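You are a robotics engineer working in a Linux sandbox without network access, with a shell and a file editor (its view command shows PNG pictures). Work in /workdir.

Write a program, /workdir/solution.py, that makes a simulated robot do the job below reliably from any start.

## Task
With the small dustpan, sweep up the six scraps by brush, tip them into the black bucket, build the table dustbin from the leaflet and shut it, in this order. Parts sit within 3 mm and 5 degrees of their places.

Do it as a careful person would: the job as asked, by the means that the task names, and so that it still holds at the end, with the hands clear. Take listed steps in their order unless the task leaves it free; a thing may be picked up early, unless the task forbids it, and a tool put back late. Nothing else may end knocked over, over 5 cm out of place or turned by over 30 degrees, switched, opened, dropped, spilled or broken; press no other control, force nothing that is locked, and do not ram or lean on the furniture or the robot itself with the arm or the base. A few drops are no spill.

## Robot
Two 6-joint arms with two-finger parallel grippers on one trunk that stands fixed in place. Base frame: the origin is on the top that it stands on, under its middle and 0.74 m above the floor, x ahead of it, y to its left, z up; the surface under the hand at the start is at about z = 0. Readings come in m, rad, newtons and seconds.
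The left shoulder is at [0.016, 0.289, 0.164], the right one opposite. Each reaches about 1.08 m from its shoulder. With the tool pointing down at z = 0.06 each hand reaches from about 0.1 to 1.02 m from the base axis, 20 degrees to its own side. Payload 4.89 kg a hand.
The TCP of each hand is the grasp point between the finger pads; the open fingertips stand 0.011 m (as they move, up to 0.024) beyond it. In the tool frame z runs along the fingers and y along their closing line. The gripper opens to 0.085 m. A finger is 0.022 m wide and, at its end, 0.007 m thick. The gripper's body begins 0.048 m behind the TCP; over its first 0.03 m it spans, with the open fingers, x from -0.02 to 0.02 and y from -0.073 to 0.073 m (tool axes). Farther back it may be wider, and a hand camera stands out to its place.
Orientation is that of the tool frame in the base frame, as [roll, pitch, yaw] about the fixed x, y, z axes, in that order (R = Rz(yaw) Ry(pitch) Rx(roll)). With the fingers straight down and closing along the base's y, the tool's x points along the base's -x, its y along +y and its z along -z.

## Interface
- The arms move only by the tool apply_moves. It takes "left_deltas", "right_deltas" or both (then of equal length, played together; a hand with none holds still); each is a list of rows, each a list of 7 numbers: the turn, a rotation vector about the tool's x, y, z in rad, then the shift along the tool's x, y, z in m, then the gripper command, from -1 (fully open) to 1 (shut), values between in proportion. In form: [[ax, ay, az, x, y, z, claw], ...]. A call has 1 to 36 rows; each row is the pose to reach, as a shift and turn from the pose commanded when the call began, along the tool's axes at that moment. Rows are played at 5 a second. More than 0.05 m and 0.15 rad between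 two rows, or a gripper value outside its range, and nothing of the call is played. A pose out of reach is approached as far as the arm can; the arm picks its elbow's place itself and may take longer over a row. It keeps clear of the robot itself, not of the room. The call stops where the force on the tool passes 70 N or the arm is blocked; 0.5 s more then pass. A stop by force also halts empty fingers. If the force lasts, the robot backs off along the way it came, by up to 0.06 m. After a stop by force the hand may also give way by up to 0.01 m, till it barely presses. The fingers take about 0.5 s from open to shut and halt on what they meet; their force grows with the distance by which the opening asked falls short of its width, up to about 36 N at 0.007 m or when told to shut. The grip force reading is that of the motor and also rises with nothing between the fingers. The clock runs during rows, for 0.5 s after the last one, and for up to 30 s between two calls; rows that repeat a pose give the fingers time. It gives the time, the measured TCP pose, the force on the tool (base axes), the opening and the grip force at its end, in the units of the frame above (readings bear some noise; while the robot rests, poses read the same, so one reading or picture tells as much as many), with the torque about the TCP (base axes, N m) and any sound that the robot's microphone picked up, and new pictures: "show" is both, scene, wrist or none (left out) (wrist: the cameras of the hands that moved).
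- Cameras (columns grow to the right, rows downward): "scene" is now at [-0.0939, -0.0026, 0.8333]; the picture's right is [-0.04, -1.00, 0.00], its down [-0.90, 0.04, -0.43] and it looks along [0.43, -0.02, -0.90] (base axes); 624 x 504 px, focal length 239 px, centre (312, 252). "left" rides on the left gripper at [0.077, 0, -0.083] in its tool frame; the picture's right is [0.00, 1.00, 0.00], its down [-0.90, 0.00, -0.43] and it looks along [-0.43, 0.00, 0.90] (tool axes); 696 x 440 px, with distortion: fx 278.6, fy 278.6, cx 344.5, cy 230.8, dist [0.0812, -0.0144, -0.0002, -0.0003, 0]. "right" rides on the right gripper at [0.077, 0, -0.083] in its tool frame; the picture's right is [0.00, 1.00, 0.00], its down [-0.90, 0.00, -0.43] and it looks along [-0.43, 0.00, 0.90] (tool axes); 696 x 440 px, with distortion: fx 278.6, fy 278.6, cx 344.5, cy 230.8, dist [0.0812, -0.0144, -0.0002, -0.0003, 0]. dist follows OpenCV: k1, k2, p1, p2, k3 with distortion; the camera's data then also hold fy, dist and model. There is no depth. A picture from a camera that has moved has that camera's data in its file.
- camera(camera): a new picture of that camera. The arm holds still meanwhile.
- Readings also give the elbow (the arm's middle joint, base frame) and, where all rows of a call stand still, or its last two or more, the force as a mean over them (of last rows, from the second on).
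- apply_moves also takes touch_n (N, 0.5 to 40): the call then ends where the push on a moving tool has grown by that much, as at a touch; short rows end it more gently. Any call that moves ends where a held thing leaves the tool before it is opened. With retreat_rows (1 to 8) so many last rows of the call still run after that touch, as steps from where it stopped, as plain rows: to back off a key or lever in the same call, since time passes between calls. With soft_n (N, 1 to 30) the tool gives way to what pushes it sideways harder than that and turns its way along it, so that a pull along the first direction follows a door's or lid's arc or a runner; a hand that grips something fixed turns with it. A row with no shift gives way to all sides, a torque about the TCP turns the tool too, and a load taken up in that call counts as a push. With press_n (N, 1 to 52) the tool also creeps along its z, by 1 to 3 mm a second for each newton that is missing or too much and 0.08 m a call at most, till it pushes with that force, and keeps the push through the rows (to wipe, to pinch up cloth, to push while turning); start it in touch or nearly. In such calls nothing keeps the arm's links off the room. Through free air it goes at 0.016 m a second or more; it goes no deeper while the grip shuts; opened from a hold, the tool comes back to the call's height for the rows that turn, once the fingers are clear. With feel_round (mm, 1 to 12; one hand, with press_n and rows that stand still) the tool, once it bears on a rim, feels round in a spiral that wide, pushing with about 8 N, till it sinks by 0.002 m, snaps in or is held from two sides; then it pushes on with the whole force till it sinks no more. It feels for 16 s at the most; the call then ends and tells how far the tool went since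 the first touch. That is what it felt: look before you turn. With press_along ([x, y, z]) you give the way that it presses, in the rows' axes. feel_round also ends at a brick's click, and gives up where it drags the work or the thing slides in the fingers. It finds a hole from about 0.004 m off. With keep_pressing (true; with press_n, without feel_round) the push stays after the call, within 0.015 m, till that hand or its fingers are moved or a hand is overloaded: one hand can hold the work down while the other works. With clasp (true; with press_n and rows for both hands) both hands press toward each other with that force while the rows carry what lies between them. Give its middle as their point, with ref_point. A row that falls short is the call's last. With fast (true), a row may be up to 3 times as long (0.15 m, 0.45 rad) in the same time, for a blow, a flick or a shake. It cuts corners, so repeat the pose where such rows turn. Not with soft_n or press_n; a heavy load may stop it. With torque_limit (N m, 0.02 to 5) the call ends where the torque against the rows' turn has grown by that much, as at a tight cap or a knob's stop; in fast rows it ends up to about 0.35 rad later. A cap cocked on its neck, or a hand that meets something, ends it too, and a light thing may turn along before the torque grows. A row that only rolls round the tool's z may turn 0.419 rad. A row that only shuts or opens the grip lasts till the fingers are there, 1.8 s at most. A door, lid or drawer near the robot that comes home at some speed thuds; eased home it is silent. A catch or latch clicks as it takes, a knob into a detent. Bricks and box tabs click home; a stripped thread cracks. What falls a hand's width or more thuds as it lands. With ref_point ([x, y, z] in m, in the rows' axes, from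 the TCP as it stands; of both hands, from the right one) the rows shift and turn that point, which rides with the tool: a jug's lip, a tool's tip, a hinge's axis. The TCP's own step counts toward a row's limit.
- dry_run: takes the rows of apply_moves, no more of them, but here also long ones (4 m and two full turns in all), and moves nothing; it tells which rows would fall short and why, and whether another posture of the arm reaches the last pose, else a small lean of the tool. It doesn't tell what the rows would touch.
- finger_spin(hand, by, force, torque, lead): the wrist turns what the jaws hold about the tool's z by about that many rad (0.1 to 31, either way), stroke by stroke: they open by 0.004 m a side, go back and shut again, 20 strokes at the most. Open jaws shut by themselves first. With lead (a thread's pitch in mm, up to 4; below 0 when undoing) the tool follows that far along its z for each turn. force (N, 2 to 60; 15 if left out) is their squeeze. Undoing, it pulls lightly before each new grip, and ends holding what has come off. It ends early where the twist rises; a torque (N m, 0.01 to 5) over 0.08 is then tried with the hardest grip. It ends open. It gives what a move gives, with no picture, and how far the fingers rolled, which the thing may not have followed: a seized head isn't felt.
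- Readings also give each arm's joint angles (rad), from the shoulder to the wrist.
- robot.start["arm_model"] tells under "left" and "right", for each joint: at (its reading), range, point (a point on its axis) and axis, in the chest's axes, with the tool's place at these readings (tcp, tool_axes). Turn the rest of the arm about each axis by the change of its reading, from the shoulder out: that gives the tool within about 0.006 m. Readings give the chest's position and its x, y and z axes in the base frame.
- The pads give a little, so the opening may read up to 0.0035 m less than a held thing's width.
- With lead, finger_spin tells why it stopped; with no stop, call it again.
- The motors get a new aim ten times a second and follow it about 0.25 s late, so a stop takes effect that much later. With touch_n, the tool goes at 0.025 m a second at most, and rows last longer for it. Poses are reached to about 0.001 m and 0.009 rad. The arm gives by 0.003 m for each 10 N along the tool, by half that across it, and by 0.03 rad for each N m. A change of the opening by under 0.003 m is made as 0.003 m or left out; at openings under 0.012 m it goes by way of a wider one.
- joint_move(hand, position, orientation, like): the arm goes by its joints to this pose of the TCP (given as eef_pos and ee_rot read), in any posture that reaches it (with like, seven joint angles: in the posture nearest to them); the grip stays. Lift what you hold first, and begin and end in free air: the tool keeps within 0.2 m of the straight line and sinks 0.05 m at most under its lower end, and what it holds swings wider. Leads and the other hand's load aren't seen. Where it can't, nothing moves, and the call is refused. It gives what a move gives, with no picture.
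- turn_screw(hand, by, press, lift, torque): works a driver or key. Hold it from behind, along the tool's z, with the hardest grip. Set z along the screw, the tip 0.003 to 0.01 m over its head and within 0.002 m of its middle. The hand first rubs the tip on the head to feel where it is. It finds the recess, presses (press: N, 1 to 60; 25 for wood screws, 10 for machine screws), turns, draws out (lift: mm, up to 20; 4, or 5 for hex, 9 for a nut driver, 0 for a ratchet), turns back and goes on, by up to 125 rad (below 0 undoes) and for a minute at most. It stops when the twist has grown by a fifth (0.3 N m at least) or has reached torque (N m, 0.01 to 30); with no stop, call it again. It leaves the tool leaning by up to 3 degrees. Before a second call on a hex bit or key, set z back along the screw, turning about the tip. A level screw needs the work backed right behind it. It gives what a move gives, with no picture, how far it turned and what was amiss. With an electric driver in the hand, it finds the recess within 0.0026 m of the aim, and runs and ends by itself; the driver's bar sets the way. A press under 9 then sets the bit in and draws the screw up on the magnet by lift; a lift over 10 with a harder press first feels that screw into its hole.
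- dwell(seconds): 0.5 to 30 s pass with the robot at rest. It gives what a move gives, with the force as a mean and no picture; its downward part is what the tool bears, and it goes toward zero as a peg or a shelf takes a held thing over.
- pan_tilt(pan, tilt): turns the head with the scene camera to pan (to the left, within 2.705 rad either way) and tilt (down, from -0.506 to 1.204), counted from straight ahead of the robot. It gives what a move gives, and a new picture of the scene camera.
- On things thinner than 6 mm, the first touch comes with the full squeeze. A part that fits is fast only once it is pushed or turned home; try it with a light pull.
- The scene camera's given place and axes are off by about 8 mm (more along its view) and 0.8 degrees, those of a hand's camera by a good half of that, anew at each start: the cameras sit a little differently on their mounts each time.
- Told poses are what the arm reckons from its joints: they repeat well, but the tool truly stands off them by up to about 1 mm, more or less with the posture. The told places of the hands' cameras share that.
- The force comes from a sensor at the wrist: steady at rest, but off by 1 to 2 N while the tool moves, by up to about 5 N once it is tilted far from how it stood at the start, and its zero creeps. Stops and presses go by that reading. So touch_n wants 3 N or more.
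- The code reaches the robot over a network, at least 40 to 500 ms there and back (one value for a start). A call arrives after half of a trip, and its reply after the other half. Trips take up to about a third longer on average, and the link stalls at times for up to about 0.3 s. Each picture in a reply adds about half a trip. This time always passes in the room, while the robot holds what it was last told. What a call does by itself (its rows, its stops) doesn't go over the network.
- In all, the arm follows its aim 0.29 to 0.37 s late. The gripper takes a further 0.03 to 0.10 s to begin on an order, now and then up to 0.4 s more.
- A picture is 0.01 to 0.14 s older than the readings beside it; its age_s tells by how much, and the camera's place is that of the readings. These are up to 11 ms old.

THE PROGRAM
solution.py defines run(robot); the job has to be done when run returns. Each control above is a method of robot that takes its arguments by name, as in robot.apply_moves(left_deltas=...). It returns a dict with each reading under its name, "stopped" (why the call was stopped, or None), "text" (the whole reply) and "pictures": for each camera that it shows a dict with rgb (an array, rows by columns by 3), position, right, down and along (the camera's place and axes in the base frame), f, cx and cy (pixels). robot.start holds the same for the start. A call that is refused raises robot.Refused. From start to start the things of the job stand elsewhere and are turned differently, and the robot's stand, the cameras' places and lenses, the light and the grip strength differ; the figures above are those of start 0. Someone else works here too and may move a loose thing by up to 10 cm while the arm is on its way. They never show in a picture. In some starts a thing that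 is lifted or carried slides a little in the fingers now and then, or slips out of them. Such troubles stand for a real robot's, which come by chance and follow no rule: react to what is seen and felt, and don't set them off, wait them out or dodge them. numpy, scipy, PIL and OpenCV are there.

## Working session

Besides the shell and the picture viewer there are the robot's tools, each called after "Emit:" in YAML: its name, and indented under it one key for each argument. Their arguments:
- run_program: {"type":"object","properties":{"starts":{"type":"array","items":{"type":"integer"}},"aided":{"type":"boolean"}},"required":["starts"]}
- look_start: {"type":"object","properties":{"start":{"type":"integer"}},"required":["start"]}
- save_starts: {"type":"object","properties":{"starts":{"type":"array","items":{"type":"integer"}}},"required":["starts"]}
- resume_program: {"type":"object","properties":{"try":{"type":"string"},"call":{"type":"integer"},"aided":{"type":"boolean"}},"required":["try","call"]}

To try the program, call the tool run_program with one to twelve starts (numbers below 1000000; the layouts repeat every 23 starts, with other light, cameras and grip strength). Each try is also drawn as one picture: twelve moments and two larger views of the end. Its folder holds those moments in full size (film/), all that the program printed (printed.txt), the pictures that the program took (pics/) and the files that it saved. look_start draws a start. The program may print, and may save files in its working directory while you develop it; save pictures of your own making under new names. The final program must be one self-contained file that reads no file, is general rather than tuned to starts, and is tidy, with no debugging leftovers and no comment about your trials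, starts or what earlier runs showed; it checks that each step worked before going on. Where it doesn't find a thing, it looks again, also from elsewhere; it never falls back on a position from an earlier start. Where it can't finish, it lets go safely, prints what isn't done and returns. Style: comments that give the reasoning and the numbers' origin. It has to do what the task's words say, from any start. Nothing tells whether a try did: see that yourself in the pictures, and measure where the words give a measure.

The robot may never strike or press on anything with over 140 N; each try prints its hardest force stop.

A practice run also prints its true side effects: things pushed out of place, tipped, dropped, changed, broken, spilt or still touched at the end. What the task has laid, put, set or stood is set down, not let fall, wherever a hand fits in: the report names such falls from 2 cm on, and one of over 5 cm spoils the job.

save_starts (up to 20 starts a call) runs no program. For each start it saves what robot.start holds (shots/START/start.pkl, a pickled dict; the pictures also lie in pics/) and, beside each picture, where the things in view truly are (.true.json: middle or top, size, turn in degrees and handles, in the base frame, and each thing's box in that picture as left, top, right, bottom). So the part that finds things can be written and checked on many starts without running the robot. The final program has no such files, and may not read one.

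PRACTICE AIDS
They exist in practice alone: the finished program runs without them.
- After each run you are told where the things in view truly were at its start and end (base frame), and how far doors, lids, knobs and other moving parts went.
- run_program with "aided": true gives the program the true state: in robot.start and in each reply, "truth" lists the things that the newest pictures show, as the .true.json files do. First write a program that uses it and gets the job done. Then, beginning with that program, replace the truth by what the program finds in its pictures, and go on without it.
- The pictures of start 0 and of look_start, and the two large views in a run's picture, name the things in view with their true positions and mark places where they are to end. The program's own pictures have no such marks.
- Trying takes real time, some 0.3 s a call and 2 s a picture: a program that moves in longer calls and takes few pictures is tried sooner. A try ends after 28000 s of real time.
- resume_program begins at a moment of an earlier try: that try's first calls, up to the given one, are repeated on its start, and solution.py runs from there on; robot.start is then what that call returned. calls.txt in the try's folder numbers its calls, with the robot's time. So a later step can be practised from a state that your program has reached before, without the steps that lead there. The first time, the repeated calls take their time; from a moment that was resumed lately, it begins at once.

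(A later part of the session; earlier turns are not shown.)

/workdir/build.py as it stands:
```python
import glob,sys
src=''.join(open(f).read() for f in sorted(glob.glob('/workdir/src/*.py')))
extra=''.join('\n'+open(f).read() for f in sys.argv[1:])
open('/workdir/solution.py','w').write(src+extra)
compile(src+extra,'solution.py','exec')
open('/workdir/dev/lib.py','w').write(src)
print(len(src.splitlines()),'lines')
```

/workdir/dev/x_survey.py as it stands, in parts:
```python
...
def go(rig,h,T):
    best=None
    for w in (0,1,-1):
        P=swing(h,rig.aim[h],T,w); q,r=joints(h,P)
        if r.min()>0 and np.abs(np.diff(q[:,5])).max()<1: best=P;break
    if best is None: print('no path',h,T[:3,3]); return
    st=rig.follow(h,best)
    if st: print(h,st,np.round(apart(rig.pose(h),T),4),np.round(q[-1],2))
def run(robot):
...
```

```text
truly, at the start (base frame, m): small dustpan middle [0.186, -0.226, 0.02], turned 23.0 degrees; black bucket middle [0.25, 0.52, 0.057], turned -151.0 degrees; bin plinth middle [0.27, 0.098, 0.011], turned -90.0 degrees; small bag roll middle [0.436, 0.103, 0.013], turned -124.0 degrees; small bag roll middle [0.127, 0.099, 0.013], turned -110.0 degrees; charcoal pod middle [0.57, -0.165, 0.012], turned -73.0 degrees; liner hoop middle [0.405, 0.252, 0.006], turned -82.0 degrees; bin shell middle [0.223, 0.268, 0.069], turned 173.0 degrees; lid collar middle [0.508, 0.513, 0.018], turned 64.0 degrees; brush comb middle [0.351, -0.172, 0.011], turned 146.0 degrees; brush hook middle [0.494, -0.162, 0.012], turned -161.0 degrees; label clip middle [0.135, -0.026, 0.009], turned -124.0 degrees; leaflet middle [0.618, 0.11, 0.133], turned -87.0 degrees; hand brush middle [0.435, -0.192, 0.042], turned -10.0 degrees; bristles middle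 [0.436, -0.184, 0.015], turned to -0.0 degrees (shut -45.0, open 45.0); bristles middle [0.433, -0.201, 0.015], turned to -0.0 degrees (shut -45.0, open 45.0)
truly, at the end (base frame, m): small dustpan middle [0.186, -0.226, 0.02], turned 23.0 degrees; black bucket middle [0.25, 0.52, 0.057], turned -151.0 degrees; bin plinth middle [0.27, 0.098, 0.011], turned -90.0 degrees; small bag roll middle [0.436, 0.103, 0.013], turned -124.0 degrees; small bag roll middle [0.127, 0.099, 0.013], turned -110.0 degrees; charcoal pod middle [0.57, -0.165, 0.012], turned -73.0 degrees; liner hoop middle [0.405, 0.252, 0.006], turned -82.0 degrees; bin shell middle [0.223, 0.268, 0.069], turned 173.0 degrees; lid collar middle [0.508, 0.513, 0.018], turned 64.0 degrees; brush comb middle [0.351, -0.172, 0.011], turned 146.0 degrees; brush hook middle [0.494, -0.162, 0.012], turned -161.0 degrees; label clip middle [0.135, -0.026, 0.009], turned -124.0 degrees; leaflet middle [0.618, 0.11, 0.133], turned -87.0 degrees; hand brush middle [0.435, -0.192, 0.042], turned -10.0 degrees; table bin lid middle [0.445, 0.544, 0.085], turned to 96.0 degrees (shut 0.0, open 96.0); bristles middle [0.433, -0.201, 0.015], turned to -0.0 degrees (shut -45.0, open 45.0)
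truly, parts that move: bristles turns from -45 (shut) to 45 (open) degrees: -0 at the start, -0 to -0 on the way, -0 at the end; bristles turns from -45 (shut) to 45 (open) degrees: -0 at the start, -0 to -0 on the way, -0 at the end; table bin lid turns from 0 (shut) to 96 (open) degrees: 96 at the start, 96 to 96 on the way, 96 at the end; bristles turns from -45 (shut) to 45 (open) degrees: -0 at the start, -0 to -0 on the way, -0 at the end
left None [0.0002 0.0013] [ 0.04 -0.22  1.68  1.46  1.57  0.04]
right None [0.0004 0.0044] [-0.33 -0.37  1.78  1.41  1.57 -0.33]
right None [0.0002 0.0035] [-0.21 -0.37  1.89  1.26  1.63 -0.21]
right None [0.0003 0.0056] [ 0.49 -0.13  1.8   1.98  1.73  0.46]
right None [0.0006 0.004 ] [ 0.47 -0.16  1.75  1.53  1.65 -0.92]
right None [0.0002 0.004 ] [ 0.67 -0.12  1.78  1.75  1.73 -2.13]
right None [0.0003 0.0027] [ 0.68 -0.12  1.79  1.72  1.49  2.08]
right None [0.0005 0.0071] [ 0.48 -0.21  1.95  1.42  1.41  0.45]
right None [0.0003 0.003 ] [-0.33 -0.37  1.78  1.41  1.57 -0.33]
left None [0.001  0.0037] [ 0.12 -0.22  1.79  1.3   1.54  0.11]
left None [0.0005 0.0021] [ 0.49 -0.13  1.8   1.98  1.73  0.46]
left None [0.0004 0.0044] [ 0.47 -0.16  1.75  1.53  1.65 -0.92]
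left None [0.0003 0.0035] [ 0.59 -0.2   1.85  1.75  1.72 -2.21]
left None [0.0005 0.0054] [ 0.23 -0.43  1.93  1.5   1.56  1.63]
left None [0.0002 0.0041] [ 0.56 -0.14  1.8   1.35  1.38  0.53]
left None [0.0004 0.0036] [ 0.04 -0.22  1.68  1.46  1.57  0.04]

start 7: the program ran to its end; ended at 65 s after 31 calls; force stops 0; side effects: none; picture: runs/008_start7/film.png
truly, at the start (base frame, m): small dustpan middle [0.272, -0.545, 0.02], turned 111.0 degrees; black bucket middle [0.209, 0.271, 0.057], turned -100.0 degrees; bin plinth middle [0.189, -0.133, 0.011], turned -156.0 degrees; small bag roll middle [0.533, -0.393, 0.013], turned 114.0 degrees; small bag roll middle [0.331, -0.395, 0.013], turned 4.0 degrees; charcoal pod middle [0.46, 0.135, 0.012], turned 164.0 degrees; liner hoop middle [0.379, -0.044, 0.006], turned 101.0 degrees; bin shell middle [0.209, 0.081, 0.069], turned -73.0 degrees; lid collar middle [0.421, 0.304, 0.018], turned -74.0 degrees; brush comb middle [0.38, 0.121, 0.011], turned -153.0 degrees; brush hook middle [0.43, -0.454, 0.012], turned -153.0 degrees; label clip middle [0.469, -0.238, 0.009], turned 174.0 degrees; leaflet middle [0.61, -0.063, 0.133], turned -90.0 degrees; hand brush middle [0.435, -0.392, 0.042], turned -10.0 degrees; bristles middle [0.434, -0.4, 0.015], turned to -0.0 degrees (shut -45.0, open 45.0); bristles middle [0.436, -0.384, 0.015], turned to -0.0 degrees (shut -45.0, open 45.0)
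truly, at the end (base frame, m): small dustpan middle [0.272, -0.545, 0.02], turned 111.0 degrees; black bucket middle [0.209, 0.271, 0.057], turned -100.0 degrees; bin plinth middle [0.189, -0.133, 0.011], turned -156.0 degrees; small bag roll middle [0.533, -0.393, 0.013], turned 114.0 degrees; small bag roll middle [0.331, -0.395, 0.013], turned 4.0 degrees; charcoal pod middle [0.46, 0.135, 0.012], turned 164.0 degrees; liner hoop middle [0.379, -0.044, 0.006], turned 101.0 degrees; bin shell middle [0.209, 0.081, 0.069], turned -73.0 degrees; lid collar middle [0.421, 0.304, 0.018], turned -74.0 degrees; brush comb middle [0.38, 0.121, 0.011], turned -153.0 degrees; brush hook middle [0.43, -0.454, 0.012], turned -153.0 degrees; label clip middle [0.469, -0.238, 0.009], turned 174.0 degrees; table bin lid middle [0.488, 0.324, 0.085], turned to 96.0 degrees (shut 0.0, open 96.0); hand brush middle [0.435, -0.392, 0.042], turned -10.0 degrees; bristles middle [0.434, -0.4, 0.015], turned to -0.0 degrees (shut -45.0, open 45.0); bristles middle [0.436, -0.384, 0.015], turned to -0.0 degrees (shut -45.0, open 45.0)
truly, parts that move: bristles turns from -45 (shut) to 45 (open) degrees: -0 at the start, -0 to -0 on the way, -0 at the end; bristles turns from -45 (shut) to 45 (open) degrees: -0 at the start, -0 to -0 on the way, -0 at the end; table bin lid turns from 0 (shut) to 96 (open) degrees: 96 at the start, 96 to 96 on the way, 96 at the end; bristles turns from -45 (shut) to 45 (open) degrees: -0 at the start, -0 to -0 on the way, -0 at the end
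left None [0.0006 0.0016] [ 0.04 -0.22  1.68  1.46  1.57  0.04]
right None [0.0004 0.0016] [-0.33 -0.37  1.78  1.41  1.57 -0.33]
right None [0.0008 0.0068] [-0.21 -0.37  1.89  1.26  1.63 -0.21]
right None [0.0003 0.0064] [ 0.49 -0.13  1.8   1.98  1.73  0.46]
right None [0.0008 0.0028] [ 0.47 -0.16  1.75  1.53  1.65 -0.92]
right None [0.0006 0.006 ] [ 0.67 -0.12  1.78  1.75  1.73 -2.13]
right None [0.0001 0.0041] [ 0.68 -0.12  1.79  1.72  1.49  2.08]
right None [0.0008 0.0039] [ 0.48 -0.21  1.95  1.42  1.41  0.45]
right None [0.0005 0.0064] [-0.33 -0.37  1.78  1.41  1.57 -0.33]
left None [0.0003 0.0019] [ 0.12 -0.22  1.79  1.3   1.54  0.11]
left None [0.0001 0.0028] [ 0.49 -0.13  1.8   1.98  1.73  0.46]
left None [0.0002 0.0028] [ 0.47 -0.16  1.75  1.53  1.65 -0.92]
left None [0.0008 0.0017] [ 0.59 -0.2   1.85  1.75  1.72 -2.21]
left None [0.0006 0.002 ] [ 0.23 -0.43  1.93  1.5   1.56  1.63]
left None [0.0007 0.0053] [ 0.56 -0.14  1.8   1.35  1.38  0.53]
left None [0.0009 0.0022] [ 0.04 -0.22  1.68  1.46  1.57  0.04]

start 8: the program ran to its end; ended at 61 s after 31 calls; force stops 0; side effects: none; picture: runs/008_start8/film.png
truly, at the start (base frame, m): small dustpan middle [0.246, -0.424, 0.02], turned -98.0 degrees; black bucket middle [0.27, 0.327, 0.057], turned -97.0 degrees; bin plinth middle [0.201, -0.048, 0.011], turned 125.0 degrees; small bag roll middle [0.442, -0.03, 0.013], turned -98.0 degrees; small bag roll middle [0.435, -0.095, 0.013], turned -131.0 degrees; charcoal pod middle [0.302, -0.317, 0.012], turned -166.0 degrees; liner hoop middle [0.383, 0.128, 0.006], turned -16.0 degrees; bin shell middle [0.202, 0.159, 0.069], turned -104.0 degrees; lid collar middle [0.566, 0.337, 0.018], turned -81.0 degrees; brush comb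 middle [0.354, -0.077, 0.011], turned 80.0 degrees; brush hook middle [0.417, -0.225, 0.012], turned -2.0 degrees; label clip middle [0.195, -0.24, 0.009], turned -117.0 degrees; leaflet middle [0.612, -0.026, 0.133], turned -90.0 degrees; hand brush middle [0.435, -0.342, 0.042], turned -10.0 degrees; bristles middle [0.434, -0.35, 0.015], turned to -0.0 degrees (shut -45.0, open 45.0); bristles middle [0.436, -0.334, 0.015], turned to -0.0 degrees (shut -45.0, open 45.0)
truly, at the end (base frame, m): small dustpan middle [0.246, -0.424, 0.02], turned -98.0 degrees; black bucket middle [0.27, 0.327, 0.057], turned -97.0 degrees; bin plinth middle [0.201, -0.048, 0.011], turned 125.0 degrees; small bag roll middle [0.442, -0.03, 0.013], turned -98.0 degrees; small bag roll middle [0.435, -0.095, 0.013], turned -131.0 degrees; charcoal pod middle [0.302, -0.317, 0.012], turned -166.0 degrees; liner hoop middle [0.383, 0.128, 0.006], turned -16.0 degrees; bin shell middle [0.202, 0.159, 0.069], turned -104.0 degrees; lid collar middle [0.566, 0.337, 0.018], turned -81.0 degrees; brush comb middle [0.354, -0.077, 0.011], turned 80.0 degrees; brush hook middle [0.417, -0.225, 0.012], turned -2.0 degrees; label clip middle [0.195, -0.24, 0.009], turned -117.0 degrees; hand brush middle [0.435, -0.342, 0.042], turned -10.0 degrees; table bin lid middle [0.635, 0.348, 0.085], turned to 96.0 degrees (shut 0.0, open 96.0); bristles middle [0.434, -0.35, 0.015], turned to -0.0 degrees (shut -45.0, open 45.0); bristles middle [0.436, -0.334, 0.015], turned to -0.0 degrees (shut -45.0, open 45.0)
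truly, parts that move: bristles turns from -45 (shut) to 45 (open) degrees: -0 at the start, -0 to -0 on the way, -0 at the end; bristles turns from -45 (shut) to 45 (open) degrees: -0 at the start, -0 to -0 on the way, -0 at the end; table bin lid turns from 0 (shut) to 96 (open) degrees: 96 at the start, 96 to 96 on the way, 96 at the end; bristles turns from -45 (shut) to 45 (open) degrees: -0 at the start, -0 to -0 on the way, -0 at the end
left None [0.0004 0.0036] [ 0.04 -0.22  1.68  1.46  1.57  0.04]
right None [0.0003 0.0021] [-0.33 -0.37  1.78  1.41  1.57 -0.33]
right None [0.0006 0.0052] [-0.21 -0.37  1.89  1.26  1.63 -0.21]
right None [0.0006 0.0034] [ 0.49 -0.13  1.8   1.98  1.73  0.46]
right None [0.0002 0.0053] [ 0.47 -0.16  1.75  1.53  1.65 -0.92]
right None [0.0006 0.0024] [ 0.67 -0.12  1.78  1.75  1.73 -2.13]
right None [0.0006 0.0047] [ 0.68 -0.12  1.79  1.72  1.49  2.08]
right None [0.0006 0.0045] [ 0.48 -0.21  1.95  1.42  1.41  0.45]
right None [0.0004 0.0039] [-0.33 -0.37  1.78  1.41  1.57 -0.33]
left None [0.0006 0.0008] [ 0.12 -0.22  1.79  1.3   1.54  0.11]
left None [0.0005 0.0039] [ 0.49 -0.13  1.8   1.98  1.73  0.46]
left None [0.0005 0.0021] [ 0.47 -0.16  1.75  1.53  1.65 -0.92]
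left None [0.0003 0.0017] [ 0.59 -0.2   1.85  1.75  1.72 -2.21]
left None [0.0005 0.0043] [ 0.23 -0.43  1.93  1.5   1.56  1.63]
left None [0.0007 0.0035] [ 0.56 -0.14  1.8   1.35  1.38  0.53]
left None [0.0005 0.0026] [ 0.04 -0.22  1.68  1.46  1.57  0.04]

start 9: the program ran to its end; ended at 64 s after 31 calls; force stops 0; side effects: none; picture: runs/008_start9/film.png
truly, at the start (base frame, m): small dustpan middle [0.219, -0.535, 0.02], turned 89.0 degrees; black bucket middle [0.25, 0.314, 0.057], turned 83.0 degrees; bin plinth middle [0.165, -0.106, 0.011], turned -50.0 degrees; small bag roll middle [0.332, -0.178, 0.013], turned -105.0 degrees; small bag roll middle [0.519, -0.33, 0.013], turned 60.0 degrees; charcoal pod middle [0.415, -0.159, 0.012], turned 157.0 degrees; liner hoop middle [0.377, 0.044, 0.006], turned -81.0 degrees; bin shell middle [0.185, 0.105, 0.069], turned -6.0 degrees; lid collar middle [0.53, 0.276, 0.018], turned 51.0 degrees; brush comb middle [0.447, -0.255, 0.011], turned 19.0 degrees; brush hook middle [0.32, -0.124, 0.012], turned -15.0 degrees; label clip middle [0.363, -0.259, 0.009], turned 5.0 degrees; leaflet middle [0.614, -0.082, 0.133], turned -90.0 degrees; hand brush middle [0.435, -0.392, 0.042], turned -10.0 degrees; bristles middle [0.434, -0.4, 0.015], turned to -0.0 degrees (shut -45.0, open 45.0); bristles middle [0.436, -0.384, 0.015], turned to -0.0 degrees (shut -45.0, open 45.0)
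truly, at the end (base frame, m): small dustpan middle [0.219, -0.535, 0.02], turned 89.0 degrees; black bucket middle [0.25, 0.314, 0.057], turned 83.0 degrees; bin plinth middle [0.165, -0.106, 0.011], turned -50.0 degrees; small bag roll middle [0.332, -0.178, 0.013], turned -105.0 degrees; small bag roll middle [0.519, -0.33, 0.013], turned 60.0 degrees; charcoal pod middle [0.415, -0.159, 0.012], turned 157.0 degrees; liner hoop middle [0.377, 0.044, 0.006], turned -81.0 degrees; bin shell middle [0.185, 0.105, 0.069], turned -6.0 degrees; lid collar middle [0.53, 0.276, 0.018], turned 51.0 degrees; brush comb middle [0.447, -0.255, 0.011], turned 19.0 degrees; brush hook middle [0.32, -0.124, 0.012], turned -15.0 degrees; label clip middle [0.363, -0.259, 0.009], turned 5.0 degrees; table bin lid middle [0.476, 0.321, 0.085], turned to 96.0 degrees (shut 0.0, open 96.0); hand brush middle [0.435, -0.392, 0.042], turned -10.0 degrees; bristles middle [0.434, -0.4, 0.015], turned to -0.0 degrees (shut -45.0, open 45.0); bristles middle [0.436, -0.384, 0.015], turned to -0.0 degrees (shut -45.0, open 45.0)
truly, parts that move: bristles turns from -45 (shut) to 45 (open) degrees: -0 at the start, -0 to -0 on the way, -0 at the end; bristles turns from -45 (shut) to 45 (open) degrees: -0 at the start, -0 to -0 on the way, -0 at the end; table bin lid turns from 0 (shut) to 96 (open) degrees: 96 at the start, 96 to 96 on the way, 96 at the end; bristles turns from -45 (shut) to 45 (open) degrees: -0 at the start, -0 to -0 on the way, -0 at the end
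left None [0.0005 0.0026] [ 0.04 -0.22  1.68  1.46  1.57  0.04]
right None [0.0003 0.0026] [-0.33 -0.37  1.78  1.41  1.57 -0.33]
right None [0.0003 0.0055] [-0.21 -0.37  1.89  1.26  1.63 -0.21]
right None [0.0003 0.0018] [ 0.49 -0.13  1.8   1.98  1.73  0.46]
right None [0.0004 0.0034] [ 0.47 -0.16  1.75  1.53  1.65 -0.92]
right None [0.0003 0.0066] [ 0.67 -0.12  1.78  1.75  1.73 -2.13]
right None [0.0006 0.004 ] [ 0.68 -0.12  1.79  1.72  1.49  2.08]
right None [0.0006 0.002 ] [ 0.48 -0.21  1.95  1.42  1.41  0.45]
right None [0.0004 0.0049] [-0.33 -0.37  1.78  1.41  1.57 -0.33]
left None [0.0005 0.003 ] [ 0.12 -0.22  1.79  1.3   1.54  0.11]
left None [0.0006 0.0048] [ 0.49 -0.13  1.8   1.98  1.73  0.46]
left None [0.0003 0.0055] [ 0.47 -0.16  1.75  1.53  1.65 -0.92]
left None [0.0005 0.0017] [ 0.59 -0.2   1.85  1.75  1.72 -2.21]
left None [0.0008 0.0021] [ 0.23 -0.43  1.93  1.5   1.56  1.63]
left None [0.0004 0.0054] [ 0.56 -0.14  1.8   1.35  1.38  0.53]
left None [0.0005 0.006 ] [ 0.04 -0.22  1.68  1.46  1.57  0.04]

start 10: the program ran to its end; ended at 56 s after 31 calls; force stops 0; side effects: none; picture: runs/008_start10/film.png
truly, at the start (base frame, m): small dustpan middle [0.257, -0.525, 0.02], turned 97.0 degrees; black bucket middle [0.207, 0.307, 0.057], turned -146.0 degrees; bin plinth middle [0.169, -0.1, 0.011], turned -163.0 degrees; small bag roll middle [0.394, -0.169, 0.013], turned -163.0 degrees; small bag roll middle [0.294, -0.142, 0.013], turned 47.0 degrees; charcoal pod middle [0.423, 0.2, 0.012], turned -86.0 degrees; liner hoop middle [0.43, 0.068, 0.006], turned -88.0 degrees; bin shell middle [0.218, 0.097, 0.069], turned -108.0 degrees; lid collar middle [0.433, 0.395, 0.018], turned 110.0 degrees; brush comb middle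 [0.413, -0.263, 0.011], turned -40.0 degrees; brush hook middle [0.333, -0.076, 0.012], turned -9.0 degrees; label clip middle [0.307, -0.401, 0.009], turned -38.0 degrees; leaflet middle [0.616, -0.097, 0.133], turned -89.0 degrees; hand brush middle [0.435, -0.392, 0.042], turned -10.0 degrees; bristles middle [0.433, -0.401, 0.015], turned to -0.0 degrees (shut -45.0, open 45.0); bristles middle [0.436, -0.384, 0.015], turned to -0.0 degrees (shut -45.0, open 45.0)
truly, at the end (base frame, m): small dustpan middle [0.257, -0.525, 0.02], turned 97.0 degrees; black bucket middle [0.207, 0.307, 0.057], turned -146.0 degrees; bin plinth middle [0.169, -0.1, 0.011], turned -163.0 degrees; small bag roll middle [0.394, -0.169, 0.013], turned -163.0 degrees; small bag roll middle [0.294, -0.142, 0.013], turned 47.0 degrees; charcoal pod middle [0.423, 0.2, 0.012], turned -86.0 degrees; liner hoop middle [0.43, 0.068, 0.006], turned -88.0 degrees; bin shell middle [0.218, 0.097, 0.069], turned -108.0 degrees; lid collar middle [0.433, 0.395, 0.018], turned 110.0 degrees; brush comb middle [0.413, -0.263, 0.011], turned -40.0 degrees; brush hook middle [0.333, -0.076, 0.012], turned -9.0 degrees; label clip middle [0.307, -0.401, 0.009], turned -38.0 degrees; table bin lid middle [0.367, 0.371, 0.085], turned to 96.0 degrees (shut 0.0, open 96.0); hand brush middle [0.435, -0.392, 0.042], turned -10.0 degrees; bristles middle [0.433, -0.401, 0.015], turned to -0.0 degrees (shut -45.0, open 45.0); bristles middle [0.436, -0.384, 0.015], turned to -0.0 degrees (shut -45.0, open 45.0)
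truly, parts that move: bristles turns from -45 (shut) to 45 (open) degrees: -0 at the start, -0 to -0 on the way, -0 at the end; bristles turns from -45 (shut) to 45 (open) degrees: -0 at the start, -0 to -0 on the way, -0 at the end; table bin lid turns from 0 (shut) to 96 (open) degrees: 96 at the start, 96 to 96 on the way, 96 at the end; bristles turns from -45 (shut) to 45 (open) degrees: -0 at the start, -0 to -0 on the way, -0 at the end
left None [0.0007 0.003 ] [ 0.04 -0.22  1.68  1.46  1.57  0.04]
right None [0.0005 0.0044] [-0.33 -0.37  1.78  1.41  1.57 -0.33]
right None [0.0006 0.0055] [-0.21 -0.37  1.89  1.26  1.63 -0.21]
right None [0.0003 0.0056] [ 0.49 -0.13  1.8   1.98  1.73  0.46]
right None [0.0002 0.0016] [ 0.47 -0.16  1.75  1.53  1.65 -0.92]
right None [0.0006 0.0029] [ 0.67 -0.12  1.78  1.75  1.73 -2.13]
right None [0.0006 0.0034] [ 0.68 -0.12  1.79  1.72  1.49  2.08]
right None [0.0003 0.0032] [ 0.48 -0.21  1.95  1.42  1.41  0.45]
right None [0.0002 0.0021] [-0.33 -0.37  1.78  1.41  1.57 -0.33]
left None [0.0005 0.0052] [ 0.12 -0.22  1.79  1.3   1.54  0.11]
left None [0.0006 0.0035] [ 0.49 -0.13  1.8   1.98  1.73  0.46]
left None [0.0003 0.0038] [ 0.47 -0.16  1.75  1.53  1.65 -0.92]
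left None [0.0003 0.0029] [ 0.59 -0.2   1.85  1.75  1.72 -2.21]
left None [0.0003 0.0026] [ 0.23 -0.43  1.93  1.5   1.56  1.63]
left None [0.0003 0.004 ] [ 0.56 -0.14  1.8   1.35  1.38  0.53]
left None [0.0009 0.0039] [ 0.04 -0.22  1.68  1.46  1.57  0.04]

start 11: the program ran to its end; ended at 58 s after 31 calls; force stops 0; side effects: none; picture: runs/008_start11/film.png
truly, at the start (base frame, m): small dustpan middle [0.236, -0.433, 0.02], turned -66.0 degrees; black bucket middle [0.231, 0.44, 0.057], turned 105.0 degrees; bin plinth middle [0.218, 0.011, 0.011], turned 162.0 degrees; small bag roll middle [0.397, 0.009, 0.013], turned -118.0 degrees; small bag roll middle [0.372, -0.106, 0.013], turned 93.0 degrees; liner hoop middle [0.435, 0.123, 0.006], turned -90.0 degrees; bin shell middle [0.26, 0.186, 0.069], turned -90.0 degrees; lid collar middle [0.486, 0.409, 0.018], turned 31.0 degrees; brush comb middle [0.479, -0.217, 0.011], turned -86.0 degrees; brush hook middle [0.549, -0.238, 0.012], turned -51.0 degrees; label clip middle [0.104, -0.135, 0.009], turned 84.0 degrees; leaflet middle [0.613, 0.043, 0.133], turned -93.0 degrees; hand brush middle [0.435, -0.292, 0.042], turned -10.0 degrees; bristles middle [0.436, -0.284, 0.015], turned to -0.0 degrees (shut -45.0, open 45.0); table bin lid middle [0.45, 0.469, 0.085], turned to 96.0 degrees (shut 0.0, open 96.0); torn wrapper corner middle [0.368, -0.214, 0.006], turned 87.0 degrees
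truly, at the end (base frame, m): small dustpan middle [0.236, -0.433, 0.02], turned -66.0 degrees; black bucket middle [0.231, 0.44, 0.057], turned 105.0 degrees; bin plinth middle [0.218, 0.011, 0.011], turned 162.0 degrees; small bag roll middle [0.397, 0.009, 0.013], turned -118.0 degrees; small bag roll middle [0.372, -0.106, 0.013], turned 93.0 degrees; charcoal pod middle [0.356, 0.229, 0.012], turned -113.0 degrees; liner hoop middle [0.435, 0.123, 0.006], turned -90.0 degrees; bin shell middle [0.26, 0.186, 0.069], turned -90.0 degrees; lid collar middle [0.486, 0.409, 0.018], turned 31.0 degrees; brush comb middle [0.479, -0.217, 0.011], turned -86.0 degrees; brush hook middle [0.549, -0.238, 0.012], turned -51.0 degrees; label clip middle [0.104, -0.135, 0.009], turned 84.0 degrees; hand brush middle [0.435, -0.292, 0.042], turned -10.0 degrees; table bin lid middle [0.45, 0.469, 0.085], turned to 96.0 degrees (shut 0.0, open 96.0); bristles middle [0.433, -0.301, 0.015], turned to -0.0 degrees (shut -45.0, open 45.0); bristles middle [0.436, -0.284, 0.015], turned to -0.0 degrees (shut -45.0, open 45.0)
truly, parts that move: bristles turns from -45 (shut) to 45 (open) degrees: -0 at the start, -0 to -0 on the way, -0 at the end; table bin lid turns from 0 (shut) to 96 (open) degrees: 96 at the start, 96 to 96 on the way, 96 at the end; bristles turns from -45 (shut) to 45 (open) degrees: -0 at the start, -0 to -0 on the way, -0 at the end; bristles turns from -45 (shut) to 45 (open) degrees: -0 at the start, -0 to -0 on the way, -0 at the end
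left None [0.0004 0.0026] [ 0.04 -0.22  1.68  1.46  1.57  0.04]
right None [0.0007 0.0038] [-0.33 -0.37  1.78  1.41  1.57 -0.33]
right None [0.0004 0.0037] [-0.21 -0.37  1.89  1.26  1.63 -0.21]
right None [0.0004 0.0027] [ 0.49 -0.13  1.8   1.98  1.73  0.46]
right None [0.0002 0.0025] [ 0.47 -0.16  1.75  1.53  1.65 -0.92]
right None [0.0006 0.005 ] [ 0.67 -0.12  1.78  1.75  1.73 -2.13]
right None [0.0004 0.0044] [ 0.68 -0.12  1.79  1.72  1.49  2.08]
right None [0.     0.0067] [ 0.48 -0.21  1.95  1.42  1.41  0.45]
right None [0.0004 0.0055] [-0.33 -0.37  1.78  1.41  1.57 -0.33]
left None [0.0007 0.0034] [ 0.12 -0.22  1.79  1.3   1.54  0.11]
left None [0.0006 0.0018] [ 0.49 -0.13  1.8   1.98  1.73  0.46]
left None [0.0009 0.0021] [ 0.47 -0.16  1.75  1.53  1.65 -0.92]
left None [0.0004 0.0022] [ 0.59 -0.2   1.85  1.75  1.72 -2.21]
left None [0.0008 0.0036] [ 0.23 -0.43  1.93  1.5   1.56  1.63]
left None [0.0009 0.002 ] [ 0.56 -0.14  1.8   1.35  1.38  0.53]
left None [0.0005 0.0023] [ 0.04 -0.22  1.68  1.46  1.57  0.04]
```

```bash
cd /workdir; ls src dev runs; sed -i 's/^    print(h,st,np.round(apart/    if st: print(h,st,np.round(apart/' dev/x_survey.py; python3 build.py dev/x_survey.py
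```

```text
dev:
base0.py
bound.pkl
cam0.py
fitself.py
fitself2.py
fitself3.py
kin0.py
lib.py
mont.py
x_survey.py

runs:
002_start1
004_start0
005_start0
006_start0
007_start2
008_start0
008_start1
008_start10
008_start11
008_start2
008_start3
008_start4
008_start5
008_start6
008_start7
008_start8
008_start9

src:
10_geometry.py
20_body.py
30_rig.py
313 lines
```

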